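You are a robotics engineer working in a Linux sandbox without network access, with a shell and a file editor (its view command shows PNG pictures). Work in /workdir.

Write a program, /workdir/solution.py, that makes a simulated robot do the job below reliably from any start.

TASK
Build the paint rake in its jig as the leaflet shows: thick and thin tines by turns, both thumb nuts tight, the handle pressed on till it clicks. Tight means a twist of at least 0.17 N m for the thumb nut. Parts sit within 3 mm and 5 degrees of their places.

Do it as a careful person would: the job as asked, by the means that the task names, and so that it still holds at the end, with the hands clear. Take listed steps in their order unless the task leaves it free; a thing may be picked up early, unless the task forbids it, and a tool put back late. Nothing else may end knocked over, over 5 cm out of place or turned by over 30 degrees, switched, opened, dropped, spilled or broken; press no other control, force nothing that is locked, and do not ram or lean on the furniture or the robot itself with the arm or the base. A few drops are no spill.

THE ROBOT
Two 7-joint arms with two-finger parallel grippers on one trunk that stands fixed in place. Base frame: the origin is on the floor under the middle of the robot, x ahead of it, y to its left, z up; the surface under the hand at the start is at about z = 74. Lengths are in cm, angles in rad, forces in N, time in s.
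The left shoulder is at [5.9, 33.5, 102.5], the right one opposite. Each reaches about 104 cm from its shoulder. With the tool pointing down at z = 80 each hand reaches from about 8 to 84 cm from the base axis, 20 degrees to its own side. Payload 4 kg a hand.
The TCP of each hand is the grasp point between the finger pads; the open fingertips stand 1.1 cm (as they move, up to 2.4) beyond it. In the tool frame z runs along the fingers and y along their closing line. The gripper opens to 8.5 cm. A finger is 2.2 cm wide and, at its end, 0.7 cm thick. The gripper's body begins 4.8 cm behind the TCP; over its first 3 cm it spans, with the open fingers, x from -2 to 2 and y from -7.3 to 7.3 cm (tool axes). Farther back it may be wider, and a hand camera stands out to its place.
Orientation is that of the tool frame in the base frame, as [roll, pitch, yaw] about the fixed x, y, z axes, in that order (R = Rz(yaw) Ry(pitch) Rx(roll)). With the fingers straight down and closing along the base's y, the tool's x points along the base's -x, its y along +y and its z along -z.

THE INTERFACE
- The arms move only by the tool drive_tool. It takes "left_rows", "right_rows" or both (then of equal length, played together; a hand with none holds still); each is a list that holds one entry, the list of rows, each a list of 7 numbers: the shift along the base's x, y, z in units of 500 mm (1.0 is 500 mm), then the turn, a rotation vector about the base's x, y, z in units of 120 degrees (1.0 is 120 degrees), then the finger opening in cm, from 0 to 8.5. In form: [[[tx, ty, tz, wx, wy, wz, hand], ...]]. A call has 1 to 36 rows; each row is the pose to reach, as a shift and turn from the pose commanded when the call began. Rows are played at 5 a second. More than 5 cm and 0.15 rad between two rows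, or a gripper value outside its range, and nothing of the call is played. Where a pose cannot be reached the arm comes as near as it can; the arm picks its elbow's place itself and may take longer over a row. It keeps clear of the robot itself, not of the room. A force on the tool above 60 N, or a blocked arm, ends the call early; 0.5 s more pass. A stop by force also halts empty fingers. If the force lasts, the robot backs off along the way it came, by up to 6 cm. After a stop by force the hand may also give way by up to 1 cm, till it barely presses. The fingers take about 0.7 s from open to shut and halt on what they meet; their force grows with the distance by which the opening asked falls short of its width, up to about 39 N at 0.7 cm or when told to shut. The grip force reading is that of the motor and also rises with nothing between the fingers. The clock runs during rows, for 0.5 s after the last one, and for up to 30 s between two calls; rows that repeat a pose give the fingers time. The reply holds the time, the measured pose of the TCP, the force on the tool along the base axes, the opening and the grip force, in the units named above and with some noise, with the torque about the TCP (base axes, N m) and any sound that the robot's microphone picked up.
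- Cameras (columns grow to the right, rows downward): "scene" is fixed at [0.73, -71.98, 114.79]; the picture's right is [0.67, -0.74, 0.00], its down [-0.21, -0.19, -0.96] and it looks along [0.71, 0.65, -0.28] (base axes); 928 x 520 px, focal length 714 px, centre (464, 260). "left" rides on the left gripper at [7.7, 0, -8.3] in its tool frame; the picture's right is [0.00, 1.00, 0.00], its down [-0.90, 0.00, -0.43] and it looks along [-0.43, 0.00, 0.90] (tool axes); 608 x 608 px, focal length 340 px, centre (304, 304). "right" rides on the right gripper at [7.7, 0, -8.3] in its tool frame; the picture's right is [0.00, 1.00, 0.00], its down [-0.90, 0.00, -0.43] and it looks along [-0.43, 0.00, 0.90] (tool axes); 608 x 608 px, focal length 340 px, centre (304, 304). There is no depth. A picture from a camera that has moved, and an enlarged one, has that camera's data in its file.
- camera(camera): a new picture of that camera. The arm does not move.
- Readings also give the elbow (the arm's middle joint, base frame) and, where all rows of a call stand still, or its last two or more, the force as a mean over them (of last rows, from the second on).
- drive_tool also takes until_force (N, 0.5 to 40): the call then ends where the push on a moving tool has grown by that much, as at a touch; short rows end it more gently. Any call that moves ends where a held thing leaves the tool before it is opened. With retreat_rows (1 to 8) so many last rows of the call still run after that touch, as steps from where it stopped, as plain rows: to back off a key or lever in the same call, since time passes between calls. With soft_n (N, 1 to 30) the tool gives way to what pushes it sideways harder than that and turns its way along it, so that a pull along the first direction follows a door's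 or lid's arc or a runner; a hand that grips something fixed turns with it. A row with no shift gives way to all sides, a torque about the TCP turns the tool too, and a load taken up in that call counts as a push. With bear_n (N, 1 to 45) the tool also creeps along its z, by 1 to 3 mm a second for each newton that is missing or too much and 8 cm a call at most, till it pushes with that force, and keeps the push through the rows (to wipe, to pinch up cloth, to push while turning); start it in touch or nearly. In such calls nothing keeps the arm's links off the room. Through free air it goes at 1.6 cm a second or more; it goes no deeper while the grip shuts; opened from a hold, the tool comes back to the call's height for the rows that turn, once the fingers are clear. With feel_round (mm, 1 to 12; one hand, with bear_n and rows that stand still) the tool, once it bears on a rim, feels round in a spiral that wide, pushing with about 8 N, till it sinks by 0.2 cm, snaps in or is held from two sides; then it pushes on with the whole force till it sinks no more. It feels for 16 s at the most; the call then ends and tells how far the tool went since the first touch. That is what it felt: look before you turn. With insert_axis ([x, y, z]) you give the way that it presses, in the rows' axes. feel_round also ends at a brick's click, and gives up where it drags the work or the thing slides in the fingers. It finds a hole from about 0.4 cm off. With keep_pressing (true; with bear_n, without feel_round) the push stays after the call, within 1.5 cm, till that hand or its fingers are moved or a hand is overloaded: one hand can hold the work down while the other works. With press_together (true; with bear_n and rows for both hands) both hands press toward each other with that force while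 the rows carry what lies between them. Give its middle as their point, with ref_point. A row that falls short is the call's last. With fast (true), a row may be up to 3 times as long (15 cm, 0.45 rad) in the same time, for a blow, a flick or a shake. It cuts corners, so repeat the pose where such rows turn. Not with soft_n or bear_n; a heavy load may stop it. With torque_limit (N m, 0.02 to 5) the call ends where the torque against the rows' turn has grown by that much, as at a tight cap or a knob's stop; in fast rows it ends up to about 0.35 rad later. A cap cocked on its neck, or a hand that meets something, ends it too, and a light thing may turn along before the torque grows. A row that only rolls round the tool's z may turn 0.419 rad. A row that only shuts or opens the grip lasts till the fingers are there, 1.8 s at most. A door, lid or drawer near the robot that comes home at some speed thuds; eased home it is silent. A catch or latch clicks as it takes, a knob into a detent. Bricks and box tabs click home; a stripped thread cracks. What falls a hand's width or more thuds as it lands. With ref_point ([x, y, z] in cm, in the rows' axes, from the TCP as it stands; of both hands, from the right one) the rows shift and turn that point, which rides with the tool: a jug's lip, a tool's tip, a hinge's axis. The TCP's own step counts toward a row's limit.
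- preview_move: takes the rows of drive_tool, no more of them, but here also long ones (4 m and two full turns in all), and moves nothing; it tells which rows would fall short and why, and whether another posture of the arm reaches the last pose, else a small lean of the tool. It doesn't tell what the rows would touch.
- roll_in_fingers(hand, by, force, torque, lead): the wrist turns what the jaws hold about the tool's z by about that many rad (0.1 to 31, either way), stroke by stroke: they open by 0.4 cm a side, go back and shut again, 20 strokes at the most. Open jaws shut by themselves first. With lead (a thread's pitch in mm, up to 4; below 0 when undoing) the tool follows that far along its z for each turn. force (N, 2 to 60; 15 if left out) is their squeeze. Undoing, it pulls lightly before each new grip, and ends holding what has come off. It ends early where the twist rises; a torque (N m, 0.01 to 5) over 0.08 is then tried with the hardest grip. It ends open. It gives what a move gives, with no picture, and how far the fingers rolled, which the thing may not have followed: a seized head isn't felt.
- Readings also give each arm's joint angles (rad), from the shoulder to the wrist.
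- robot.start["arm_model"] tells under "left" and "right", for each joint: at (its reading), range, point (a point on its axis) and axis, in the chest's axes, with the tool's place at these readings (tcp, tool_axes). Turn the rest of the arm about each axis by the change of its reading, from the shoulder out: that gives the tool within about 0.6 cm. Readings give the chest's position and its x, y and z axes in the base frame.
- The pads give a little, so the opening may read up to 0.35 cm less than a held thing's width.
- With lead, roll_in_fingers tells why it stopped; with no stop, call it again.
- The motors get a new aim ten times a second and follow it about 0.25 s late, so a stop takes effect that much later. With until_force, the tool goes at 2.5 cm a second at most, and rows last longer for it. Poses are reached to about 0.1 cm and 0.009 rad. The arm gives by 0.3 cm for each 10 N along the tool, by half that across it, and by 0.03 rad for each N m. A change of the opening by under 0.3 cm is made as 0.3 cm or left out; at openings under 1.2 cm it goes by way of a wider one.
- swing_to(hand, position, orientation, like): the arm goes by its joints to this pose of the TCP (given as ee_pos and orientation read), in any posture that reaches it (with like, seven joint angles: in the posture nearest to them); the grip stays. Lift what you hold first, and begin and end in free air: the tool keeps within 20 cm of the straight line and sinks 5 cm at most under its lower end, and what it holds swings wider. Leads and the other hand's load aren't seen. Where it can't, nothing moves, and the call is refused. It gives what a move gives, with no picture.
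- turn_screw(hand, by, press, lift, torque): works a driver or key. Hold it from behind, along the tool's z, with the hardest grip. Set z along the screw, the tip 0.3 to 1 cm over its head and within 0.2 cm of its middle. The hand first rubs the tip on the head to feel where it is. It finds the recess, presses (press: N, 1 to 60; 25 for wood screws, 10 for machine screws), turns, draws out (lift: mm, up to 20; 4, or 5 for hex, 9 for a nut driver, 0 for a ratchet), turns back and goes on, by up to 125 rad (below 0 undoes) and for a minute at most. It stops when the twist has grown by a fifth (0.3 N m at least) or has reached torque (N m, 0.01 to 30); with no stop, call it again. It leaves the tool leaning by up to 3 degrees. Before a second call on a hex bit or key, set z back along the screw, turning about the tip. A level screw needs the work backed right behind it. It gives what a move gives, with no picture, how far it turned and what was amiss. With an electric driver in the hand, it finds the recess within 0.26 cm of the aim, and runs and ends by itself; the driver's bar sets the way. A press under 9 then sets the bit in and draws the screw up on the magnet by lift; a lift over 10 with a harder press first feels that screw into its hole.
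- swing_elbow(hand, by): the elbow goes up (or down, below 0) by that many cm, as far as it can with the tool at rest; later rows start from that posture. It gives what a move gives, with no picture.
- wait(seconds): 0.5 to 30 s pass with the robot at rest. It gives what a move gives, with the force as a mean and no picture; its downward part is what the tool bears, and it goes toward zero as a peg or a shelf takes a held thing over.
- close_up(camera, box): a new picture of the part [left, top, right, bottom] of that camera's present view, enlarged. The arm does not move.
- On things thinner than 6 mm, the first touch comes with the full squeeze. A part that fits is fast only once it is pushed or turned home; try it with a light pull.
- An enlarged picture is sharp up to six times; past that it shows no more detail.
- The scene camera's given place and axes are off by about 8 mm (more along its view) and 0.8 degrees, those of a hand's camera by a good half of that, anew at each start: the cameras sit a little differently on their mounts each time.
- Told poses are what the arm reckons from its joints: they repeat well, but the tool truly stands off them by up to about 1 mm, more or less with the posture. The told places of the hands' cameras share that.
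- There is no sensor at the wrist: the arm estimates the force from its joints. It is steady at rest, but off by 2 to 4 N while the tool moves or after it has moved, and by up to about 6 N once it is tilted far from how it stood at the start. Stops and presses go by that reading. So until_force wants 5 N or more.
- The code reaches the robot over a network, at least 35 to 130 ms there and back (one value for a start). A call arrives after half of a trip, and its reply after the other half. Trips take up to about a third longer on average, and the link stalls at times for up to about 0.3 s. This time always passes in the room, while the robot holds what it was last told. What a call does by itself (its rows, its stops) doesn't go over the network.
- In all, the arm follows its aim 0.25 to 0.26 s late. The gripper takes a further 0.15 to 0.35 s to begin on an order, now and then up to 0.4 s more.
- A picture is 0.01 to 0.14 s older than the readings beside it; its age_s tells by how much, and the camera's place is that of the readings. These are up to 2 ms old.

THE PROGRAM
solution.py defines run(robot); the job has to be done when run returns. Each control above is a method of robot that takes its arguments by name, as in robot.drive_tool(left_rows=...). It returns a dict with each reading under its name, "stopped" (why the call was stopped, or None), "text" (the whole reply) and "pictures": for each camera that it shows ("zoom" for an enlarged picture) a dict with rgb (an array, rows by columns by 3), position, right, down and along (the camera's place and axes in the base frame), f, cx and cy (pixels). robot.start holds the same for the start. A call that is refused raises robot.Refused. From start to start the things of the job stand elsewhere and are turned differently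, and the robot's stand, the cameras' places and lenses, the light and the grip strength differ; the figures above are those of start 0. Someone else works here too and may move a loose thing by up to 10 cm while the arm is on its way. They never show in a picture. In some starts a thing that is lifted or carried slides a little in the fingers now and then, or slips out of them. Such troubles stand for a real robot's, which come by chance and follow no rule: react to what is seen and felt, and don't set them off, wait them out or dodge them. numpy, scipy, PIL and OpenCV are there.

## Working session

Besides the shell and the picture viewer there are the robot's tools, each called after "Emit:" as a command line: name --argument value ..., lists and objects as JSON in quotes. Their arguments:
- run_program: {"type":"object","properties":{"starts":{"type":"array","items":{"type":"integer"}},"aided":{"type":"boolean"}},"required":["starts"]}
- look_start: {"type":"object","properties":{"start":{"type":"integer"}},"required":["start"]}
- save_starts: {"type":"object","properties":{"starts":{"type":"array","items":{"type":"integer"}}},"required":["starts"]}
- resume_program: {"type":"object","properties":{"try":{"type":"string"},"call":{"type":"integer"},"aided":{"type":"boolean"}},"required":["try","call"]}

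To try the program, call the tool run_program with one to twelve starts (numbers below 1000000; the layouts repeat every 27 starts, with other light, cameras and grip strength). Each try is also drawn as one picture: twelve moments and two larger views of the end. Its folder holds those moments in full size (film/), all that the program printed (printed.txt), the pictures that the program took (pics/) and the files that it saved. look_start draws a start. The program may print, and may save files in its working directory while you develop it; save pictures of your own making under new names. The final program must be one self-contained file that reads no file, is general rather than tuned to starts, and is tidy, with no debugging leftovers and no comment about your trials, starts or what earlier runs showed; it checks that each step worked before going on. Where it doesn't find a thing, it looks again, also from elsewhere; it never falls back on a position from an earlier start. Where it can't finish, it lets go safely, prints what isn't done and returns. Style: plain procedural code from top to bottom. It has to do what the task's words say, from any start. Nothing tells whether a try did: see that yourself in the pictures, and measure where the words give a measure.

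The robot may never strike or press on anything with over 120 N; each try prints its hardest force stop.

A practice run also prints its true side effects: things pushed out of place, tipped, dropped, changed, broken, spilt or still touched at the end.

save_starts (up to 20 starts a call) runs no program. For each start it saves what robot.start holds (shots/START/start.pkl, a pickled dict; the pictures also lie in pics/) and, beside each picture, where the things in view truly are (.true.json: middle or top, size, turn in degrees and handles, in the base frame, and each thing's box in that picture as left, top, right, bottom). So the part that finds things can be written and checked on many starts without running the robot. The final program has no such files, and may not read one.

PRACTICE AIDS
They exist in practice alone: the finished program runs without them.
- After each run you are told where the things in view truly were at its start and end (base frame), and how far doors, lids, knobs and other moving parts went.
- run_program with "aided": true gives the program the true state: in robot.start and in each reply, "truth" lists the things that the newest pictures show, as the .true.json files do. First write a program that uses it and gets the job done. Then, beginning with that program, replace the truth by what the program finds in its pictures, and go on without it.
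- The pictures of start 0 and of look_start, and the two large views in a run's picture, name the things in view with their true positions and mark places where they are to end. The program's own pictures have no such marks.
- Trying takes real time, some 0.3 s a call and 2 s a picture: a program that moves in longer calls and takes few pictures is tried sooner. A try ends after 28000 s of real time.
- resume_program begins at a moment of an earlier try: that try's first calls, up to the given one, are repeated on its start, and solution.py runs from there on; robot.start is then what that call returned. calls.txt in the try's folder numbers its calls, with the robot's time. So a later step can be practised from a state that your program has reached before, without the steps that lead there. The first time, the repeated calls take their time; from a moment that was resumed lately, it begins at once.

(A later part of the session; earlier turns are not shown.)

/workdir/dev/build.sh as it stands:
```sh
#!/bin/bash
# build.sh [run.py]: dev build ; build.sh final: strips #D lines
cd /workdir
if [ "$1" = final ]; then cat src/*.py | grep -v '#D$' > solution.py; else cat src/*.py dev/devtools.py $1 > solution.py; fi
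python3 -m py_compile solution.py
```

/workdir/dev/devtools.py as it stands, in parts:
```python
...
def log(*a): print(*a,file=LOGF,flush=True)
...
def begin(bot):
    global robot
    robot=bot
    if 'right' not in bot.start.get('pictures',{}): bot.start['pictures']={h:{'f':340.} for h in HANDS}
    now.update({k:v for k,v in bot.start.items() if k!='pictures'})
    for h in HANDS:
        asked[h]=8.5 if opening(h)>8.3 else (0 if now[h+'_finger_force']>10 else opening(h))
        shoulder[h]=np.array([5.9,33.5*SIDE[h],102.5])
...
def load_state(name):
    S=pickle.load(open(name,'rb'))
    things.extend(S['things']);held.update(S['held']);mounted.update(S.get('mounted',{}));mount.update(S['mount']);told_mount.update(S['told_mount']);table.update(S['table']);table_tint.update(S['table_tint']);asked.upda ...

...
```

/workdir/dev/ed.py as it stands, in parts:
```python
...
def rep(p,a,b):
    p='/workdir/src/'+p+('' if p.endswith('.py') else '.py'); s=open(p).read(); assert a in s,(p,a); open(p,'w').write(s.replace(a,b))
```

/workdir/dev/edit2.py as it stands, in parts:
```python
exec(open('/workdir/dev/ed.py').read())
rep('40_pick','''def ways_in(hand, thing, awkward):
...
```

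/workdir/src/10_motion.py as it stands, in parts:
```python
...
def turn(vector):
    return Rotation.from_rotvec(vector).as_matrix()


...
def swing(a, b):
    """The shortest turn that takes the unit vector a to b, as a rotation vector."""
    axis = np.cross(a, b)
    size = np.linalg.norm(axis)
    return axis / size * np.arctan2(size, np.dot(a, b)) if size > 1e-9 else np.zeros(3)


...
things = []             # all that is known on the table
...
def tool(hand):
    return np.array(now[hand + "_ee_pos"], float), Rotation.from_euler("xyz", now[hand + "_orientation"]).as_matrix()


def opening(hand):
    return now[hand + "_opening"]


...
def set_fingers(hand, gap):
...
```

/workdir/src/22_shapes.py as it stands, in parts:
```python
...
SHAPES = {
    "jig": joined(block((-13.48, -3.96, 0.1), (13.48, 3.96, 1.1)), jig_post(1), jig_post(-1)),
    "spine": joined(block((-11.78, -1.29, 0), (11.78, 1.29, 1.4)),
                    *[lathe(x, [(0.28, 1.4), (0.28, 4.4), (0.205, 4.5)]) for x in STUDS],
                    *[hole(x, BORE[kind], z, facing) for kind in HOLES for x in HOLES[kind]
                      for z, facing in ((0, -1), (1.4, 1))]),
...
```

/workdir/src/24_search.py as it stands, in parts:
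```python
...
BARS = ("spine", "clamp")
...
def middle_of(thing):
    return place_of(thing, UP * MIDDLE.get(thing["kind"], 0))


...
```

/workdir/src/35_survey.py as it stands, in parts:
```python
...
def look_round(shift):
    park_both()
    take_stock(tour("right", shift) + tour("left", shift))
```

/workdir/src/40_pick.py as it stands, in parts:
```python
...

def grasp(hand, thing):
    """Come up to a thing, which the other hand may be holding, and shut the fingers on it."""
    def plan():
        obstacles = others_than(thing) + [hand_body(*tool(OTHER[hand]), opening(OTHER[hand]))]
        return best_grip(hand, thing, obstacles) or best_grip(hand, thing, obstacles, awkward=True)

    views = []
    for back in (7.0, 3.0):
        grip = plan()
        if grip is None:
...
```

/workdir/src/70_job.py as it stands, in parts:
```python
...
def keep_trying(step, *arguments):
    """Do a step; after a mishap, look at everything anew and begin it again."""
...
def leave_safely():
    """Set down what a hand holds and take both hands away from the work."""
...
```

Emit:
run_program --starts '[108,110,113,115]'

```text
start 108: the program ran to its end; ended at 1272 s after 664 calls; force stops 0; side effects: none; picture: runs/048_start108/film.png
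truly, at the start (base frame, cm): rake jig middle [60.5, 6.4, 77.3], turned 173.0 degrees; rake spine middle [53.3, -31.8, 77.1], turned -93.0 degrees; thick tine middle [57.5, 21.4, 77.6], turned -90.0 degrees; thin tine middle [62.5, 34.6, 77.6], turned -90.0 degrees; thick tine middle [57.5, 34.6, 77.6], turned -90.0 degrees; thin tine middle [62.5, 25.8, 77.6], turned -90.0 degrees; thick tine middle [62.5, 30.2, 77.6], turned -90.0 degrees; thin tine middle [57.5, 25.8, 77.6], turned -90.0 degrees; thick tine middle [57.5, 30.2, 77.6], turned -90.0 degrees; clamp bar middle [59.1, -32.2, 76.1], turned -93.0 degrees; thumb nut middle [69.7, -20.4, 75.5], turned -20.0 degrees; thumb nut middle [71.7, -26.3, 75.2], turned -156.0 degrees; rake handle middle [65.2, -41.7, 76.3], turned 52.0 degrees; parts board middle [60.5, 28.0, 76.5], turned -90.0 degrees; parts board middle [60.8, -32.3, 74.4], turned -93.0 degrees; paint-stained t-shirt middle [66.0, 53.5, 79.4], its own corners (two of the hem, then the upper outer ends) [[68.1, 62.9, 74.2], [67.7, 59.2, 74.1], [58.2, 63.3, 76.1], [64.4, 63.0, 74.2]], the middle of its top edge [66.2, 48.6, 83.9], 12% lying open
truly, at the end (base frame, cm): rake jig middle [59.7, 6.8, 77.3], turned 174.0 degrees; rake spine middle [59.7, 6.8, 82.0], turned 174.0 degrees; clamp bar middle [59.6, 6.7, 83.4], turned 174.0 degrees; thumb nut middle [69.8, 5.7, 83.8], turned -87.0 degrees; thumb nut middle [49.5, 7.9, 83.8], turned 163.0 degrees; rake handle middle [59.6, 6.7, 87.1], turned -135.0 degrees; parts board middle [60.4, 28.0, 76.5], turned -90.0 degrees; parts board middle [60.7, -32.3, 74.4], turned -93.0 degrees; paint-stained t-shirt middle [66.0, 53.5, 79.4], its own corners (two of the hem, then the upper outer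 ends) [[68.1, 62.9, 74.2], [67.7, 59.2, 74.1], [58.2, 63.3, 76.1], [64.4, 63.0, 74.2]], the middle of its top edge [66.2, 48.6, 83.9], 12% lying open
drop nut [55.  2. 90.]
At 435 s: the thumb nut slipped out of the fingers.
drop nut [57.  0. 80.]
At 519 s: the thumb nut slipped out of the fingers.
The rake is built.

start 110: the program ran to its end; ended at 1397 s after 800 calls; force stops 0; side effects: none; picture: runs/048_start110/film.png
truly, at the start (base frame, cm): rake jig middle [59.5, 4.3, 77.3], turned -56.0 degrees; rake spine middle [81.6, -36.7, 75.0], turned -88.0 degrees; thick tine middle [62.5, 26.4, 77.6], turned -90.0 degrees; thin tine middle [67.5, 39.6, 77.6], turned -90.0 degrees; thick tine middle [62.5, 39.6, 77.6], turned -90.0 degrees; thin tine middle [67.5, 30.8, 77.6], turned -90.0 degrees; thick tine middle [67.5, 35.2, 77.6], turned -90.0 degrees; thin tine middle [62.5, 30.8, 77.6], turned -90.0 degrees; thick tine middle [62.5, 35.2, 77.6], turned -90.0 degrees; clamp bar middle [63.9, -36.8, 76.1], turned 86.0 degrees; thumb nut middle [75.6, -13.3, 75.5], turned 70.0 degrees; thumb nut middle [77.0, -19.5, 75.2], turned -64.0 degrees; rake handle middle [70.4, -37.3, 76.3], turned -132.0 degrees; parts board middle [65.5, 33.0, 76.5], turned -90.0 degrees; parts board middle [66.5, -26.0, 74.4], turned -90.0 degrees
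truly, at the end (base frame, cm): rake jig middle [59.5, 4.3, 77.3], turned -56.0 degrees; rake spine middle [59.5, 4.3, 82.0], turned -56.0 degrees; thick tine middle [63.5, -1.7, 79.7], turned -103.0 degrees; thin tine middle [56.8, 8.3, 79.7], turned -102.0 degrees; thick tine middle [55.4, 10.3, 79.7], turned -101.0 degrees; thin tine middle [59.4, 4.3, 79.7], turned -99.0 degrees; thick tine middle [58.1, 6.3, 79.7], turned -94.0 degrees; thin tine middle [62.2, 0.3, 79.7], turned -101.0 degrees; thick tine middle [60.8, 2.3, 79.7], turned -101.0 degrees; clamp bar middle [59.5, 4.4, 83.4], turned 124.0 degrees; thumb nut middle [65.2, -4.2, 83.8], turned 84.0 degrees; thumb nut middle [53.8, 12.7, 83.8], turned -135.0 degrees; rake handle middle [59.5, 4.4, 87.1], turned -43.0 degrees; parts board middle [65.5, 33.0, 76.5], turned -90.0 degrees; parts board middle [66.5, -26.0, 74.4], turned -90.0 degrees; paint-stained t-shirt middle [71.0, 58.5, 79.4], its own corners (two of the hem, then the upper outer ends) [[73.1, 67.8, 74.2], [72.7, 64.2, 74.1], [63.2, 68.3, 76.1], [69.4, 68.0, 74.2]], the middle of its top edge [71.2, 53.6, 83.9], 12% lying open
At 117 s: the fingers missed the spine.
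drop clamp [ 60. -16.  85.]
At 464 s: the clamp bar slipped out of the fingers.
drop nut [49.  7. 90.]
At 773 s: the thumb nut slipped out of the fingers.
drop nut [48.  9. 90.]
At 857 s: the thumb nut slipped out of the fingers.
The rake is built.

start 113: the program ran to its end; ended at 975 s after 518 calls; force stops 0; side effects: none; picture: runs/048_start113/film.png
truly, at the start (base frame, cm): rake jig middle [58.1, 6.1, 77.3], turned -3.0 degrees; rake spine middle [47.6, -33.9, 75.0], turned 83.0 degrees; thick tine middle [57.5, 21.4, 77.6], turned -90.0 degrees; thin tine middle [62.5, 34.6, 77.6], turned -90.0 degrees; thick tine middle [57.5, 34.6, 77.6], turned -90.0 degrees; thin tine middle [62.5, 25.8, 77.6], turned -90.0 degrees; thick tine middle [62.5, 30.2, 77.6], turned -90.0 degrees; thin tine middle [57.5, 25.8, 77.6], turned -90.0 degrees; thick tine middle [57.5, 30.2, 77.6], turned -90.0 degrees; clamp bar middle [60.9, -29.9, 76.1], turned -94.0 degrees; thumb nut middle [70.4, -18.1, 75.5], turned 15.0 degrees; thumb nut middle [67.7, -26.9, 75.5], turned -58.0 degrees; rake handle middle [72.1, -37.6, 76.1], turned -2.0 degrees; parts board middle [60.5, 28.0, 76.5], turned -90.0 degrees; parts board middle [62.6, -30.1, 74.4], turned -94.0 degrees
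truly, at the end (base frame, cm): rake jig middle [51.0, 6.5, 77.3], turned -2.0 degrees; rake spine middle [50.1, 5.3, 75.6], turned 128.0 degrees; thick tine middle [57.5, 21.4, 77.6], turned -90.0 degrees; thin tine middle [62.5, 34.6, 77.6], turned -90.0 degrees; thick tine middle [57.5, 34.6, 77.6], turned -90.0 degrees; thin tine middle [62.5, 25.8, 77.6], turned -90.0 degrees; thick tine middle [62.5, 30.2, 77.6], turned -90.0 degrees; thin tine middle [57.5, 25.8, 77.6], turned -90.0 degrees; thick tine middle [57.5, 30.2, 77.6], turned -90.0 degrees; clamp bar middle [60.9, -29.9, 76.1], turned -94.0 degrees; thumb nut middle [70.4, -18.1, 75.5], turned 15.0 degrees; thumb nut middle [67.7, -26.9, 75.5], turned -58.0 degrees; rake handle middle [72.1, -37.6, 76.1], turned -2.0 degrees; parts board middle [60.5, 28.0, 76.5], turned -90.0 degrees; paint-stained t-shirt middle [66.0, 53.5, 79.4], its own corners (two of the hem, then the upper outer ends) [[68.1, 62.9, 74.2], [67.7, 59.2, 74.1], [58.2, 63.4, 76.1], [64.4, 63.0, 74.2]], the middle of its top edge [66.1, 48.6, 83.9], 12% lying open; parts board middle [62.6, -30.1, 74.4], turned -94.0 degrees
drop spine [ 53. -20.  82.]
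At 156 s: the spine slipped out of the fingers.
drop spine [58. -7. 86.]
At 250 s: the spine slipped out of the fingers.
drop spine [47.  4. 92.]
At 371 s: the spine slipped out of the fingers.
drop spine [52. -2. 86.]
At 509 s: the spine slipped out of the fingers.
At 600 s: the fingers missed the spine.
At 720 s: the fingers missed the spine.
At 811 s: the fingers missed the spine.
At 968 s: the fingers missed the spine.
Stopped: the fingers missed the spine. Not done: lay the spine in the jig; put in a thick tine; put in a thick tine; put in a thick tine; put in a thick tine; put in a thin tine; put in a thin tine; put in a thin tine; lay the clamp bar on; screw a thumb nut on; screw a thumb nut on; tighten the thumb nuts; press the handle on; slide the jig back to its place; look the rake over.

start 115: the program ran to its end; ended at 1202 s after 648 calls; force stops 0; side effects: none; picture: runs/048_start115/film.png
truly, at the start (base frame, cm): rake jig middle [55.7, 2.9, 77.3], turned 57.0 degrees; rake spine middle [50.1, -23.8, 76.9], turned 105.0 degrees; thick tine middle [57.5, 26.4, 77.6], turned -90.0 degrees; thin tine middle [62.5, 39.6, 77.6], turned -90.0 degrees; thick tine middle [57.5, 39.6, 77.6], turned -90.0 degrees; thin tine middle [62.5, 30.8, 77.6], turned -90.0 degrees; thick tine middle [62.5, 35.2, 77.6], turned -90.0 degrees; thin tine middle [57.5, 30.8, 77.6], turned -90.0 degrees; thick tine middle [57.5, 35.2, 77.6], turned -90.0 degrees; clamp bar middle [59.8, -26.0, 76.1], turned -90.0 degrees; thumb nut middle [69.4, -16.4, 75.5], turned -27.0 degrees; thumb nut middle [66.7, -25.5, 75.5], turned -80.0 degrees; rake handle middle [71.8, -30.9, 76.2], turned 28.0 degrees; parts board middle [60.5, 33.0, 76.5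], turned -90.0 degrees; parts board middle [61.5, -26.0, 74.4], turned -90.0 degrees; paint-stained t-shirt middle [66.0, 58.5, 79.4], its own corners (two of the hem, then the upper outer ends) [[68.1, 67.9, 74.2], [67.7, 64.2, 74.1], [58.2, 68.3, 76.1], [64.4, 68.0, 74.2]], the middle of its top edge [66.2, 53.6, 83.9], 12% lying open
truly, at the end (base frame, cm): rake jig middle [54.5, 1.0, 77.3], turned 57.0 degrees; rake spine middle [54.5, 1.1, 82.0], turned 57.0 degrees; thick tine middle [50.6, -5.0, 79.7], turned -165.0 degrees; thin tine middle [57.1, 5.1, 79.7], turned 13.0 degrees; thick tine middle [58.3, 7.1, 79.7], turned 12.0 degrees; thin tine middle [51.9, -3.0, 79.7], turned -168.0 degrees; thick tine middle [53.2, -1.0, 79.7], turned -167.0 degrees; thin tine middle [54.5, 1.0, 79.7], turned -164.0 degrees; thick tine middle [55.8, 3.1, 79.7], turned 5.0 degrees; clamp bar middle [54.5, 1.0, 83.4], turned -122.0 degrees; thumb nut middle [60.0, 9.6, 83.8], turned -88.0 degrees; thumb nut middle [49.0, -7.5, 83.8], turned -144.0 degrees; rake handle middle [54.5, 1.0, 87.1], turned -36.0 degrees; parts board middle [60.4, 33.0, 76.5], turned -90.0 degrees; parts board middle [61.5, -26.0, 74.4], turned -90.0 degrees; paint-stained t-shirt middle [66.0, 58.5, 79.4], its own corners (two of the hem, then the upper outer ends) [[68.1, 67.9, 74.2], [67.7, 64.2, 74.1], [58.2, 68.3, 76.1], [64.4, 68.0, 74.2]], the middle of its top edge [66.2, 53.6, 83.9], 12% lying open
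drop spine [ 50. -24.  92.]
At 136 s: the spine slipped out of the fingers.
drop spine [53.  2. 87.]
At 232 s: the spine slipped out of the fingers.
The rake is built.
```

```bash
cd /workdir && tail -60 runs/048_start113/log.txt; ls runs/048_start113/*.pkl | tail -20; cat dev/notes.py
```

```text
  stock nut [ 70.5  -18.06  74.77] [-0.08 -0.05  1.  ] yaw-14 s0.76
  stock thick [62.49 30.21 78.95] [0. 0. 1.] yaw5 s0.85
  stock thick [57.49 34.64 79.04] [ 0.   -0.01  1.  ] yaw7 s0.84
  stock thick [57.4  21.38 79.05] [-0.01  0.    1.  ] yaw2 s0.84
  stock thick [57.46 30.23 79.  ] [ 0.   -0.01  1.  ] yaw1 s0.84
  stock thin [62.49 34.6  78.92] [-0.  0.  1.] yaw-10 s0.78
  stock thin [62.44 25.79 78.97] [-0.01 -0.02  1.  ] yaw-0 s0.78
  stock thin [57.41 25.8  78.97] [-0.01 -0.02  1.  ] yaw-3 s0.76
  stock handle [ 74.21 -34.37  75.21] [-0.54 -0.81  0.23] yaw26 s0.79
t707 look spine p [48.87  4.3  77.1 ] d [ 0.12  0.01 -0.02] rot [0.58 0.33 0.04] s0.84 n0 #17
t709 look spine p [48.87  4.29 77.08] d [-0.   -0.01 -0.02] rot [ 0.   -0.03 -0.01] s0.85 n0 #18
  grasp right spine colour [np.float32(0.91)] cost 7.6 z [ 0.22  0.2  -0.96] tips [ 0.01 -0.25  1.12] gap 5.5
  call drive_tool {'until_force': 10} t 713.3 right [49.02  4.32 78.26] F [-2.7 -2.1  0.3] op 5.45  []
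  came in spine 0.12 False
MISHAP t720 the fingers missed the spine
  stock leaflet [77.75 -8.25 73.96] [0.3  0.   0.96] yaw-90 s0.00
  stock board [ 62.55 -30.08  73.87] [0. 0. 1.] yaw86 s0.73
  stock rack [60.42 28.   73.88] [ 0. -0.  1.] yaw90 s0.83
  stock jig [50.82  6.5  73.95] [-0.  0.  1.] yaw178 s0.81
  stock clamp [ 60.88 -29.94  74.87] [-0.  0.  1.] yaw86 s0.79
  stock spine [48.82  4.16 77.14] [ 0.59  0.46 -0.66] yaw128 s0.72
  stock handle [ 74.19 -34.43  75.27] [-0.54 -0.82  0.2 ] yaw113 s0.73
  stock nut [ 67.69 -26.93  74.84] [-0.01  0.    1.  ] yaw32 s0.80
  stock nut [ 70.45 -18.09  74.84] [-0.03 -0.01  1.  ] yaw12 s0.79
  stock thick [62.46 30.24 78.94] [ 0. -0.  1.] yaw12 s0.85
  stock thick [57.41 30.24 79.05] [ 0.   -0.02  1.  ] yaw9 s0.85
  stock thick [57.41 21.4  79.11] [-0.01 -0.    1.  ] yaw-3 s0.84
  stock thick [57.43 34.62 79.11] [ 0.   -0.01  1.  ] yaw-5 s0.83
  stock thin [62.4  25.8  78.91] [-0.   -0.02  1.  ] yaw0 s0.82
  stock thin [57.42 25.81 79.02] [-0.01 -0.02  1.  ] yaw7 s0.77
  stock thin [62.46 34.57 79.09] [-0.01 -0.01  1.  ] yaw4 s0.74
t799 look spine p [48.8   4.24 77.11] d [-0.01  0.08 -0.03] rot [ 0.49 -0.31 -0.05] s0.85 n0 #19
t800 look spine p [48.8   4.24 77.08] d [-0.   -0.   -0.02] rot [-0.03 -0.01 -0.01] s0.86 n0 #20
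  grasp right spine colour [np.float32(0.91)] cost 7.7 z [ 0.22  0.2  -0.96] tips [ 0.01 -0.24  1.11] gap 5.5
  call drive_tool {'until_force': 10} t 804.2 right [48.92  4.24 78.22] F [-2.6 -1.3 -0.4] op 5.45  []
  came in spine 0.08 False
MISHAP t811 the fingers missed the spine
  closer spine [49.06  4.64 76.69] 14.8 5 [(array([48.7,  4.3, 77.2]), np.float64(0.69))]
  stock leaflet [77.75 -8.25 73.96] [0.3  0.   0.96] yaw-90 s0.00
  stock board [ 62.55 -30.08  73.87] [0. 0. 1.] yaw86 s0.70
  stock rack [60.43 28.01 73.9 ] [ 0. -0.  1.] yaw90 s0.79
  stock jig [50.82  6.48 73.94] [-0.  0.  1.] yaw178 s0.81
  stock clamp [ 60.89 -29.94  74.83] [-0.01  0.01  1.  ] yaw86 s0.77
  stock handle [ 74.18 -34.4   75.27] [-0.53 -0.82  0.2 ] yaw63 s0.73
  stock nut [ 70.49 -18.07  74.76] [-0.04 -0.03  1.  ] yaw12 s0.81
  stock nut [ 67.7  -26.93  74.82] [-0.01  0.    1.  ] yaw-12 s0.81
  stock thick [62.47 30.23 78.93] [-0. -0.  1.] yaw-4 s0.86
  stock thick [57.4  21.4  79.03] [-0.   -0.01  1.  ] yaw12 s0.86
  stock thick [57.44 30.24 78.98] [-0.   -0.02  1.  ] yaw1 s0.86
  stock thick [57.48 34.68 78.93] [-0.   -0.01  1.  ] yaw3 s0.85
  stock thin [62.42 25.79 78.95] [-0.   -0.01  1.  ] yaw4 s0.84
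  stock thin [57.43 25.81 79.04] [-0.02 -0.01  1.  ] yaw1 s0.79
  stock thin [62.44 34.54 79.13] [-0.01 -0.    1.  ] yaw0 s0.71
  stock spine [48.68  4.31 77.22] [ 0.6   0.45 -0.66] yaw128 s0.69
t957 look spine p [48.77  4.3  77.1 ] d [ 0.09 -0.01 -0.12] rot [ 0.61 -0.13  0.26] s0.85 n0 #21
t959 look spine p [48.75  4.3  77.07] d [-0.02  0.   -0.03] rot [-0.19 -0.08 -0.06] s0.85 n0 #22
  grasp right spine colour [np.float32(0.91)] cost 7.7 z [ 0.22  0.2  -0.96] tips [-0.   -0.23  1.11] gap 5.5
  call drive_tool {'until_force': 10} t 962.7 right [48.8   4.32 78.2 ] F [-1.8 -2.   0.4] op 5.45  []
  came in spine 0.03 False
MISHAP t968 the fingers missed the spine
runs/048_start113/n020.pkl
runs/048_start113/n021.pkl
runs/048_start113/n022.pkl
runs/048_start113/state.pkl
runs/048_start113/state1.pkl
runs/048_start113/state2.pkl
runs/048_start113/state3.pkl
runs/048_start113/state4.pkl
runs/048_start113/state5.pkl
runs/048_start113/state6.pkl
runs/048_start113/state7.pkl
runs/048_start113/state8.pkl
runs/048_start113/stock0.pkl
runs/048_start113/stock1.pkl
runs/048_start113/stock10.pkl
runs/048_start113/stock2.pkl
runs/048_start113/stock4.pkl
runs/048_start113/stock6.pkl
runs/048_start113/stock7.pkl
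runs/048_start113/stock9.pkl
exec(open('/workdir/dev/lib.py').read())
ims=[]
for a in sys.argv[1:]:
    if '_' in a: run=glob.glob('/workdir/runs/'+a.replace('_','_start'))[0]; continue
    N=pickle.load(open(f'{run}/n{int(a):03d}.pkl','rb'))
    for v in N['views'][-2:]:
        for m in v['moving']:
            if m['kind'] not in SHAPES: hand_body(m['p'],m['r'],m['kind'])
        im=draw(v,[N['new']],60,400,1.3,[] if N['tag']=='hold' else N['things']) or Image.fromarray(v['rgb']); ims.append(im)
mont(ims,'/workdir/dev/m.png',min(4,len(ims)),400)
```

View /workdir/runs/048_start113/film.png

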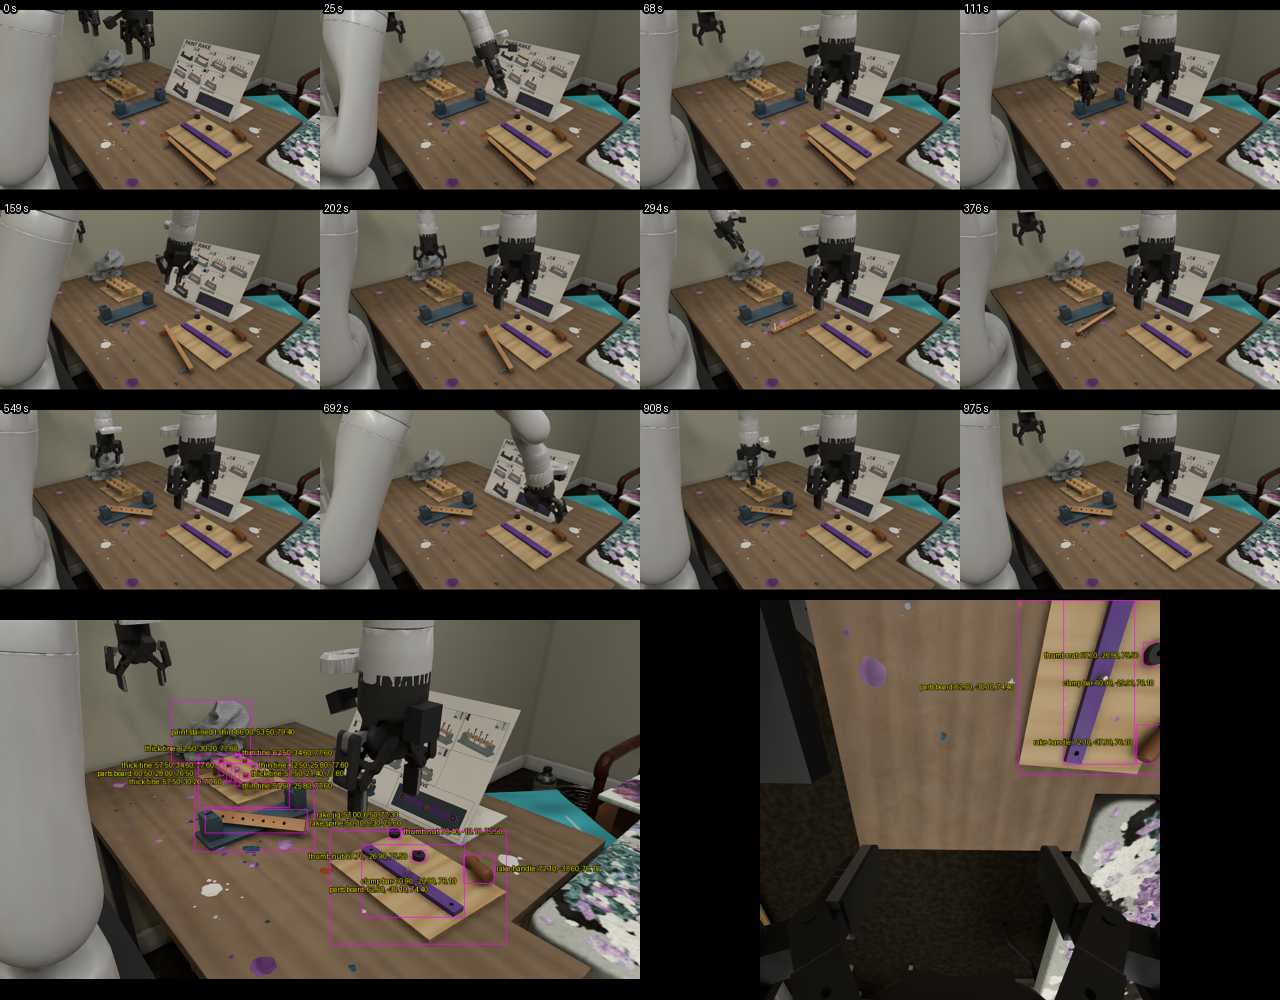

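```bash
cd /workdir && grep -n "drive_tool" runs/048_start113/calls.txt | tail -30 | cut -c1-260; grep -n "MISHAP\|grasp right" runs/048_start113/log.txt; grep -n "grasp right\|MISHAP" runs/048_start110/log.txt | head -5
```

```text
473:473 849.2 s drive_tool
475:475 851.5 s drive_tool
477:477 853.9 s drive_tool
479:479 856.7 s drive_tool
481:481 859.8 s drive_tool
483:483 862.4 s drive_tool
485:485 866.3 s drive_tool
487:487 869.4 s drive_tool
489:489 873.5 s drive_tool
491:491 875.7 s drive_tool
492:492 908.2 s drive_tool
494:494 910.7 s drive_tool
496:496 913.2 s drive_tool
498:498 915.7 s drive_tool
500:500 918.4 s drive_tool
502:502 919.6 s drive_tool
503:503 920.9 s drive_tool
504:504 923.7 s drive_tool
505:505 956.8 s drive_tool
507:507 958.9 s drive_tool
509:509 960.2 s drive_tool
510:510 961.0 s drive_tool
511:511 962.7 s drive_tool
512:512 964.7 s drive_tool
513:513 965.5 s drive_tool
514:514 966.9 s drive_tool
515:515 967.9 s drive_tool
516:516 968.9 s drive_tool
517:517 971.1 s drive_tool
518:518 974.8 s drive_tool
44:  grasp right spine colour [np.float32(0.85)] cost 4.9 z [ 0.22 -0.19 -0.96] tips [3.87 0.75 0.75] gap 3.2
51:MISHAP t156 the spine slipped out of the fingers
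70:  grasp right spine colour [np.float32(0.91)] cost 4.4 z [ 0.25 -0.16 -0.96] tips [3.92 0.83 0.75] gap 3.1
76:MISHAP t250 the spine slipped out of the fingers
96:  grasp right spine colour [np.float32(0.89)] cost 0.4 z [-0.   -0.01 -1.  ] tips [-0.01 -0.    0.2 ] gap 4.2
102:MISHAP t371 the spine slipped out of the fingers
122:  grasp right spine colour [np.float32(0.88)] cost 4.9 z [-0.1   0.33 -0.94] tips [-4.   -0.7   0.71] gap 3.0
128:MISHAP t509 the spine slipped out of the fingers
147:  grasp right spine colour [np.float32(0.91)] cost 7.6 z [ 0.22  0.2  -0.96] tips [ 0.01 -0.25  1.11] gap 5.5
150:MISHAP t600 the fingers missed the spine
170:  grasp right spine colour [np.float32(0.91)] cost 7.6 z [ 0.22  0.2  -0.96] tips [ 0.01 -0.25  1.12] gap 5.5
173:MISHAP t720 the fingers missed the spine
192:  grasp right spine colour [np.float32(0.91)] cost 7.7 z [ 0.22  0.2  -0.96] tips [ 0.01 -0.24  1.11] gap 5.5
195:MISHAP t811 the fingers missed the spine
215:  grasp right spine colour [np.float32(0.91)] cost 7.7 z [ 0.22  0.2  -0.96] tips [-0.   -0.23  1.11] gap 5.5
218:MISHAP t968 the fingers missed the spine
29:  grasp right handle colour [np.float32(0.76)] cost 4.0 z [-0. -0. -1.] tips [-0.94 -0.31  1.1 ] gap 3.7
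38:  grasp right spine colour [np.float32(0.94)] cost 6.5 z [ 0.11 -0.1  -0.99] tips [ 3.89 -0.7   1.05] gap 4.0
41:MISHAP t117 the fingers missed the spine
60:  grasp right spine colour [np.float32(0.69)] cost 4.0 z [ 0.11 -0.1  -0.99] tips [ 3.91 -0.82  0.74] gap 3.1
171:  grasp right clamp colour [np.float32(0.89)] cost 0.4 z [-0.  0. -1.] tips [0.01 0.01 0.16] gap 4.2
```

```bash
cd /workdir && python3 dev/notes.py 048_113 21 22; cat dev/devtools.py
```

```text
import pickle,time
np.set_printoptions(precision=2,suppress=True,linewidth=200)
NOTES=[];LOGF=open('log.txt','w')
def log(*a): print(*a,file=LOGF,flush=True)
ELB=open('elbow.txt','w')
def swivel(h):
    p,r=tool(h); n=unit(p-31*r[:,2]-shoulder[h]); e=np.array(now[h+'_elbow'])-shoulder[h]; up=UP-n*n[2]
    return np.degrees(np.arctan2(SIDE[h]*np.cross(e,up)@n,e@up))
def trace(control,arguments,reply):
    h='left' if 'left_rows' in arguments or arguments.get('hand')=='left' else 'right'
    print(control[:5],'%.0f'%now['t'],h,tool(h)[0].round(0),'z',tool(h)[1][:,2].round(1),'elbow',np.round(now[h+'_elbow']),'sw %.0f'%swivel(h),'tw %.2f'%twist(h,*tool(h)),np.array(now[h+'_joint angles']).round(1),file=ELB,flush=True)
    extra=[l for l in reply['text'].split('\n') if not l.startswith(('left_','right_','chest','t:')) and 'joints allow' not in l and 'so far' not in l]
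    h='left' if 'left_rows' in arguments or arguments.get('hand')=='left' else 'right'
    opts={k:v for k,v in arguments.items() if not k.endswith('rows')}
    if extra or opts or reply['stopped']: log('  call',control,opts,'t',now['t'],h,tool(h)[0],'F',force(h),'op',opening(h),(reply['stopped'] or '')[:60],extra)
def note(tag,old,new,axes=np.eye(3),views=None):
    log('t%.0f'%now['t'],tag,old['kind'],'p',new['p'],'d',(new['p']-old['p'])@axes,'rot',np.degrees(turn_between(old['r'],new['r'])@axes),'s%.2f n%d'%(new['score'],new.get('count',0)),'#%d'%len(NOTES))
    if views is None:
        import sys
        views=sys._getframe(1).f_locals['views']
    NOTES.append(1)
    pickle.dump(dict(tag=tag,old=dict(old),new=dict(new),views=[{k:({} if k=='blurred' else v) for k,v in w.items() if k!='tint'} for w in views],things=[dict(t) for t in others_than(old)]),open('n%03d.pkl'%(len(NOTES)-1),'wb'))
def begin(bot):
    global robot
    robot=bot
    if 'right' not in bot.start.get('pictures',{}): bot.start['pictures']={h:{'f':340.} for h in HANDS}
    now.update({k:v for k,v in bot.start.items() if k!='pictures'})
    for h in HANDS:
        asked[h]=8.5 if opening(h)>8.3 else (0 if now[h+'_finger_force']>10 else opening(h))
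        shoulder[h]=np.array([5.9,33.5*SIDE[h],102.5])
STOCK=[];MISH=[]
def dump_views(views,name='stock'):
    pickle.dump(dict(views=[{k:({} if k=='blurred' else v) for k,v in w.items() if k!='tint'} for w in views],things=things,mounted=mounted,held=held,table=table,table_tint=table_tint),open(name+'%d.pkl'%len(STOCK),'wb')); STOCK.append(1)
def give_up_early():
    MISH.append(1); save_state('state%d.pkl'%len(MISH))
    if len(MISH)>=MAX_MISHAPS: raise Trouble('dev stop')
MAX_MISHAPS=5
def save_state(name):
    pickle.dump(dict(things=things,mounted=mounted,held=held,mount=mount,told_mount=told_mount,table=table,table_tint=table_tint,asked=asked),open(name,'wb'))
def load_state(name):
    S=pickle.load(open(name,'rb'))
    things.extend(S['things']);held.update(S['held']);mounted.update(S.get('mounted',{}));mount.update(S['mount']);told_mount.update(S['told_mount']);table.update(S['table']);table_tint.update(S['table_tint']);asked.update(S['asked'])

class Saboteur:
    """Lets a held thing go after a set carrying distance (dev only)."""
    def __init__(s,bot): s.bot=bot; s.left=None; s.next=lambda kind:None; s.cur=None; s.truth={}
    def __getattr__(s,n): return getattr(s.bot,n)
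    def camera(s,**kw):
        rep=s.bot.camera(**kw)
        T=rep.get('truth')
        if T:
            T=T['things'] if isinstance(T,dict) and 'things' in T else T
            if isinstance(T,dict): T=sum([v['things'] if isinstance(v,dict) else v for v in T.values()],[])
            for t in T: s.truth[t['name'],tuple(np.round(t.get('centre',[0,0,0]),0))]=t
        return rep
    def drive_tool(s,**kw):
        if len(held)==1:
            (hand,(thing,_,_)),=held.items()
            if thing is not s.cur: s.cur=thing; s.left=s.next(thing['kind'])
            if s.left is not None and list(kw)==[hand+'_rows']:
                rows=np.array(kw[hand+'_rows'][0]); d=np.cumsum(np.linalg.norm(np.diff(np.vstack([np.zeros(3),rows[:,:3]*50]),axis=0),axis=1))
                if d[-1]>s.left:
                    k=int(np.argmax(d>s.left)); rows=rows[:k+3]; rows[max(k-1,0):,6]=opening(hand)+1.2
                    s.bot.drive_tool(**{hand+'_rows':[rows.tolist()]})
                    rep=s.bot.drive_tool(**{hand+'_rows':[[[0,0,0,0,0,0,rows[-1,6]]]]})
                    log('SABOTAGE',thing['kind'],np.array(rep[hand+'_ee_pos'])); print('drop',thing['kind'],np.array(rep[hand+'_ee_pos']).round(0))
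                    asked[hand]=rows[-1,6]; s.left=None; s.cur=None
                    return dict(rep,stopped='the held thing left the tool')
                s.left-=d[-1]
        return s.bot.drive_tool(**kw)
real_run=run
```

```bash
cd /workdir && cat dev/r10.py; cat dev/ed.py; grep -n "fingers missed" -B8 -A3 src/40_pick.py; sed -n '395,440p' runs/048_start113/calls.txt | tr '\n' ';'
```

```text
MAX_MISHAPS=16
def lying(kind): return [t for t in all_of(kind) if is_loose(t) and abs(t['r'][2,2])<0.5]
def flush(kind,stand,u,v):
    h='left'; park('right')
    if not lying(kind):
        pick(*easiest(kind)); put_down(*held); look_round(0)
    t=lying(kind)[0]; S=all_of(stand)[0]
    n=S['r']@(np.array([np.sign(u),0,0.]) if v==0 else np.array([0,np.sign(v),0.])); edge=place_of(S,(u,v,0))
    pick(h,t); _,gp,gr=held[h]
    opts=[]
    for sgn in (1,-1):
        a=sgn*np.cross(UP,n); R=turn(UP*wrap(bearing(a)-bearing(t['r'][:,2]))); r=R@tool(h)[1]
        p=at_height(edge+3.2*n,tool(h)[0][2]-5.0)
        opts.append((abs(twist(h,p,r)),p,r))
    _,p,r=min(opts,key=lambda o:o[0])
    travel(h,p+8*UP,r); go(h,p+2*UP,r); drive(h,-2.2*UP,step=.3,until_force=6); let_go(h,1.0,6)
    c=middle_of(t)
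    opts=[frame(s*n,-UP) for s in (1,-1)]; r=max(opts,key=lambda r:reachable(h,c+4*UP,r)+0.1*r[:,0]@n)
    p=at_height(c+2.6*n,table['z']+0.15+fingertips(1.0))
    go(h,tool(h)[0]+4*UP); go(h,p+10*UP,r,1.0); settle(h,p,r,tries=3)
    drive(h,-n*((p-edge)@n-1.1-0.9),step=0.1,until_force=10); drive(h,1.5*n); drive(h,8*UP)
    things[:]=others_than(t); look_round(0)
    for k in range(3):
        t=lying(kind)[0]; g=[best_grip(h,t,others_than(t),a) for a in (False,True)]
        print(kind,stand,'off edge: tip,head',((place_of(t,[(0,0,-4),(0,0,.5)])-edge)@n).round(2),'grips',[bool(x) for x in g])
        if any(g) and k: break
        drag_clear(t); look_round(0)
def run(bot):
    begin(bot); keep_trying(survey)
    jig=all_of('jig')[0]; side=-3.96*np.sign(jig['r'][0,1])
    rack=all_of('rack')[0]; end=-11*np.sign(rack['r'][1,0])
    for a in [('thick','rack',end,0),('thick','jig',0,side),('thin','rack',0,-8.5*np.sign(rack['r'][0,1])),('thin','jig',3,side)]:
        try: flush(*a)
        except Exception as e: print('fail',a,repr(e)); leave_safely(); look_round(0)
    leave_safely()
def sub(p,a,b,new):
    p='/workdir/src/'+p+('' if p.endswith('.py') else '.py'); s=open(p).read(); i=s.index(a); j=s.index(b,i) if b else len(s)
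    open(p,'w').write(s[:i]+new+s[j:])
def rep(p,a,b):
    p='/workdir/src/'+p+('' if p.endswith('.py') else '.py'); s=open(p).read(); assert a in s,(p,a); open(p,'w').write(s.replace(a,b))
223-    log('  grasp',hand,thing['kind'],'colour',[round(colour_share(dict(thing,kind=k),views,others_than(thing)),2) for k in ([thing['kind']]+[k for k in BORE if k!=thing['kind']]*(thing['kind'] in BORE))],'cost %.1f'%grip[0],'z',r[:,2],'tips',own(thing,p+fingertips(width)*r[:,2]),'gap',round(gap,1)) #D
224-    _, p, r, width, gap = plan() or grip
225-    travel(hand, p - 3 * r[:, 2], r, gap)
226-    settle(hand, p - 2 * r[:, 2], r, [(0, 0, 2)], 0.06, 3)
227-    come_in(hand, p, r, thing["kind"])
228-    if abs(set_fingers(hand, 0) - width) > min(0.7, width / 2):
229-        set_fingers(hand, gap)
230-        drive(hand, -3 * r[:, 2])
231:        raise Mishap("the fingers missed the %s" % NAMES[thing["kind"]])
232-    take_hold(hand, thing)
233-
234-
395 718.3 s drive_tool;396 719.5 s drive_tool;397 720.6 s drive_tool;398 722.2 s drive_tool;399 725.2 s drive_tool;400 727.4 s drive_tool;401 727.6 s camera;402 729.7 s drive_tool;403 729.9 s camera;404 732.0 s drive_tool;405 732.1 s camera;406 734.8 s drive_tool;407 735.0 s camera;408 737.9 s drive_tool;409 738.0 s camera;410 740.5 s drive_tool;411 740.6 s camera;412 744.3 s drive_tool;413 744.5 s camera;414 747.4 s drive_tool;415 747.5 s camera;416 751.4 s drive_tool;417 751.5 s camera;418 753.6 s drive_tool;419 755.7 s drive_tool;420 755.8 s camera;421 757.9 s drive_tool;422 758.0 s camera;423 760.1 s drive_tool;424 760.3 s camera;425 763.0 s drive_tool;426 763.1 s camera;427 766.2 s drive_tool;428 766.3 s camera;429 768.8 s drive_tool;430 768.9 s camera;431 772.7 s drive_tool;432 772.9 s camera;433 776.0 s drive_tool;434 776.1 s camera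;435 780.0 s drive_tool;436 780.1 s camera;437 782.3 s drive_tool;438 798.9 s drive_tool;439 799.1 s camera;440 800.3 s drive_tool;
```

View /workdir/dev/m.png

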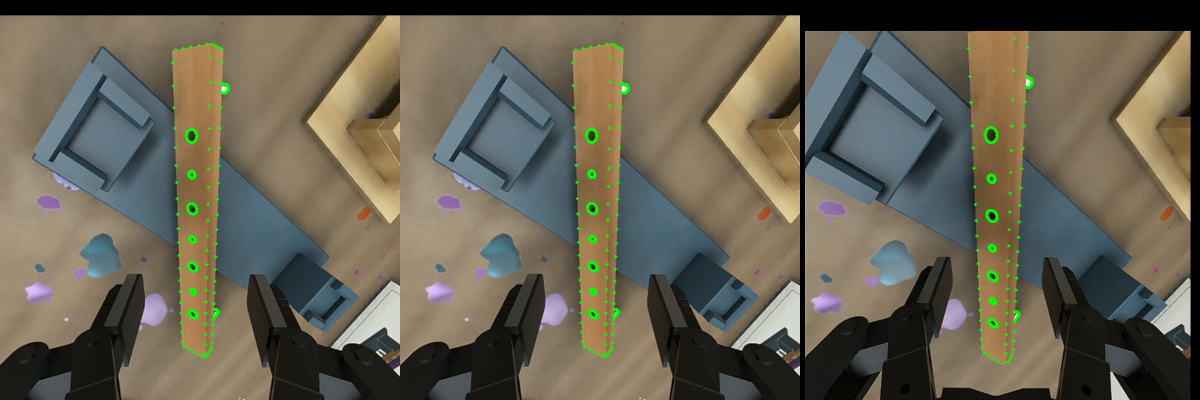

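```bash
cd /workdir && cp -r src src_bak_048 && python3 - <<'E'
exec(open('/workdir/dev/ed.py').read())
rep('40_pick','''    if abs(set_fingers(hand, 0) - width) > min(0.7, width / 2):
''','''    set_fingers(hand, 0)
    log('  shut',opening(hand),'width',width) #D
    if thing["kind"] in BARS:
        width = square_up(hand, thing)
    if abs(opening(hand) - width) > min(0.7, width / 2):
''')
rep('40_pick','''def grasp(hand, thing):
''','''def square_up(hand, bar):
    """Note that a bar gripped askew has rolled flat on the fingers, if their opening says so; gives its width."""
    low, high, _ = SHAPES[bar["kind"]]["solids"][0]
    closing, middle = tool(hand)[1][:, 1], middle_of(bar)
    for axis, width in zip(bar["r"].T[1:], (high - low)[1:]):
        if 0.5 < abs(axis @ closing) < 0.99 and -0.4 < opening(hand) - width < 0.1:
            roll = turn(swing(axis * np.sign(axis @ closing), closing))
            bar.update(p=middle + roll @ (bar["p"] - middle), r=roll @ bar["r"])
    return abs(closing @ bar["r"])[1:] @ (high - low)[1:]


def grasp(hand, thing):
''')
E
cat > dev/r13.py <<'E'
real_run=run
MAX_MISHAPS=9
def run(bot):
    begin(bot); load_state('/workdir/runs/048_start113/state6.pkl')
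    things[:]=[t for t in things if t['kind']!='spine']
    look_round(0)
    keep_trying(lay_in,'spine',0)
    leave_safely()
E
dev/build.sh dev/r13.py
```

```text
(no output)
```

Emit:
resume_program --try "048_start113" --call 397

```text
start 113: the program ran to its end; ended at 1030 s after 170 calls; force stops 0; side effects: none; picture: runs/049_start113/film.png
truly, at the start (base frame, cm): rake jig middle [58.1, 6.1, 77.3], turned -3.0 degrees; rake spine middle [47.6, -33.9, 75.0], turned 83.0 degrees; thick tine middle [57.5, 21.4, 77.6], turned -90.0 degrees; thin tine middle [62.5, 34.6, 77.6], turned -90.0 degrees; thick tine middle [57.5, 34.6, 77.6], turned -90.0 degrees; thin tine middle [62.5, 25.8, 77.6], turned -90.0 degrees; thick tine middle [62.5, 30.2, 77.6], turned -90.0 degrees; thin tine middle [57.5, 25.8, 77.6], turned -90.0 degrees; thick tine middle [57.5, 30.2, 77.6], turned -90.0 degrees; clamp bar middle [60.9, -29.9, 76.1], turned -94.0 degrees; thumb nut middle [70.4, -18.1, 75.5], turned 15.0 degrees; thumb nut middle [67.7, -26.9, 75.5], turned -58.0 degrees; rake handle middle [72.1, -37.6, 76.1], turned -2.0 degrees; parts board middle [60.5, 28.0, 76.5], turned -90.0 degrees; parts board middle [62.6, -30.1, 74.4], turned -94.0 degrees
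truly, at the end (base frame, cm): rake jig middle [51.0, 6.5, 77.3], turned -2.0 degrees; rake spine middle [51.0, 6.5, 82.0], turned 178.0 degrees; thick tine middle [57.5, 21.4, 77.6], turned -90.0 degrees; thin tine middle [62.5, 34.6, 77.6], turned -90.0 degrees; thick tine middle [57.5, 34.6, 77.6], turned -90.0 degrees; thin tine middle [62.5, 25.8, 77.6], turned -90.0 degrees; thick tine middle [62.5, 30.2, 77.6], turned -90.0 degrees; thin tine middle [57.5, 25.8, 77.6], turned -90.0 degrees; thick tine middle [57.5, 30.2, 77.6], turned -90.0 degrees; clamp bar middle [60.9, -29.9, 76.1], turned -94.0 degrees; thumb nut middle [70.4, -18.1, 75.5], turned 15.0 degrees; thumb nut middle [67.7, -26.9, 75.5], turned -58.0 degrees; rake handle middle [72.1, -37.6, 76.1], turned -2.0 degrees; parts board middle [60.5, 28.0, 76.5], turned -90.0 degrees; paint-stained t-shirt middle [66.0, 53.5, 79.4], its own corners (two of the hem, then the upper outer ends) [[68.1, 62.9, 74.2], [67.7, 59.2, 74.1], [58.2, 63.4, 76.1], [64.4, 63.0, 74.2]], the middle of its top edge [66.1, 48.6, 83.9], 12% lying open; parts board middle [62.6, -30.1, 74.4], turned -94.0 degrees
At 850 s: the spine is not where it was.
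```

```bash
cd /workdir && grep -v "  stock" runs/049_start113/log.txt | cut -c1-220
```

```text
t819 look spine p [48.8  4.2 77.1] d [-0.02  0.03 -0.07] rot [ 0.38 -0.26 -0.05] s0.86 n0 #0
t820 look spine p [48.81  4.2  77.08] d [ 0.01  0.   -0.02] rot [-0.   -0.04 -0.01] s0.86 n0 #1
  grasp right spine colour [np.float32(0.91)] cost 7.6 z [ 0.22  0.2  -0.96] tips [ 0.02 -0.26  1.11] gap 5.5
  call drive_tool {'until_force': 10} t 825.1 right [48.79  4.21 78.16] F [-1.3 -0.3 -0.1] op 5.45  []
  came in spine 0.1 False
  shut 2.93 width 3.8640887569187505
t829 hold spine p [48.76  4.21 79.97] d [ 0.05 -0.05  0.03] rot [-0.55  0.   -0.14] s0.84 n0 #2
  put down spine from [48.76  4.21 79.97] at [50.   -9.   73.96] z [ 0.23 -0.43 -0.87] top [ 0.41 -0.78 -0.47] fall 0.0
  call drive_tool {'until_force': 6} t 846.1 right [49.85 -8.83 77.67] F [-1.6  0.5 -0.1] op 2.93  []
t850 look spine p [ 51.28 -11.56  73.96] d [-0.18  0.21  0.  ] rot [-0.39  0.06 -1.96] s0.21 n0 #3
MISHAP t850 the spine is not where it was
  call swing_elbow {'hand': 'right', 'by': 7.72798274450218} t 954.6 right [43.4  -3.56 88.6 ] F [-1.9 -2.2 -0.9] op 8.53  []
  closer spine [50.06 -9.14 75.23] 14.8 5 [(array([49.7, -8.5, 75.4]), np.float64(0.79))]
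t968 look spine p [49.78 -8.51 75.37] d [0.04 0.03 0.  ] rot [0.18 0.07 0.05] s0.78 n0 #4
t969 look spine p [49.75 -8.49 75.3 ] d [-0.03  0.01 -0.06] rot [0.33 0.69 0.04] s0.79 n0 #5
  grasp right spine colour [np.float32(0.83)] cost 3.2 z [-0.    0.01 -1.  ] tips [ 4.02 -0.7   0.73] gap 3.0
  call drive_tool {'until_force': 10} t 974.8 right [53.59 -7.23 76.83] F [-1.5 -1.1  0.6] op 3.04  []
  came in spine 0.07 False
  shut 1.39 width 1.4
t979 hold spine p [49.67 -8.43 78.28] d [-0.05 -0.04 -0.  ] rot [ 0.26 -0.79 -0.07] s0.81 n0 #6
t986 hold spine p [56.04 -0.12 89.95] d [-0. -0. -0.] rot [ 0.1  -0.06  0.09] s0.75 n0 #7
t986 hold spine p [56.05 -0.23 90.11] d [ 0.02  0.03 -0.2 ] rot [-1.05 -0.55  0.04] s0.80 n0 #8
t990 look spine p [55.92 -0.09 90.08] d [-0.13  0.11 -0.07] rot [-0.4   0.95  1.16] s0.86 n0 #9
t991 look spine p [55.91 -0.09 90.09] d [-0.01 -0.02  0.02] rot [ 0.04 -0.    0.01] s0.87 n0 #10
  grasp left spine colour [np.float32(0.62)] cost 3.1 z [-0.12 -0.71 -0.7 ] tips [-2.01 -0.01  0.19] gap 4.2
  call drive_tool {'until_force': 10} t 995.1 left [58.14  1.69 91.48] F [ 1.8  1.  -0.5] op 4.23  []
  came in spine 0.06 False
  shut 2.61 width 2.600000071525574
t1006 hold spine p [55.9  -0.12 90.05] d [ 0.01 -0.02  0.  ] rot [ 0.07  0.07 -0.03] s0.87 n0 #11
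t1009 look jig p [50.87  6.57 73.99] d [0.06 0.09 0.04] rot [ 0.13 -0.12  0.04] s0.76 n0 #12
t1011 look jig p [50.86  6.56 74.04] d [-0.01 -0.01  0.05] rot [-0.05 -0.01 -0.03] s0.82 n0 #13
t1012 hold spine p [50.82  6.52 81.14] d [-0. -0.  0.] rot [-0.17 -0.03  0.03] s0.86 n0 #14
  call drive_tool {'until_force': 8} t 1021.3 left [52.92  6.47 82.37] F [0.5 0.3 0.9] op 2.61  []
short -0.01 [ 0.1  -0.02 -0.01] [0.5 0.3 0.9]
t1025 look spine p [50.88  6.55 79.81] d [ 0.02 -0.02 -0.03] rot [-0.12  0.12 -0.22] s0.88 n0 #15
```

```bash
cd /workdir && dev/build.sh final && grep -c '#D\|log(\|note(' solution.py; awk 'length>120' solution.py | wc -l; cp solution.py final_050.py
```

```text
2
0
```

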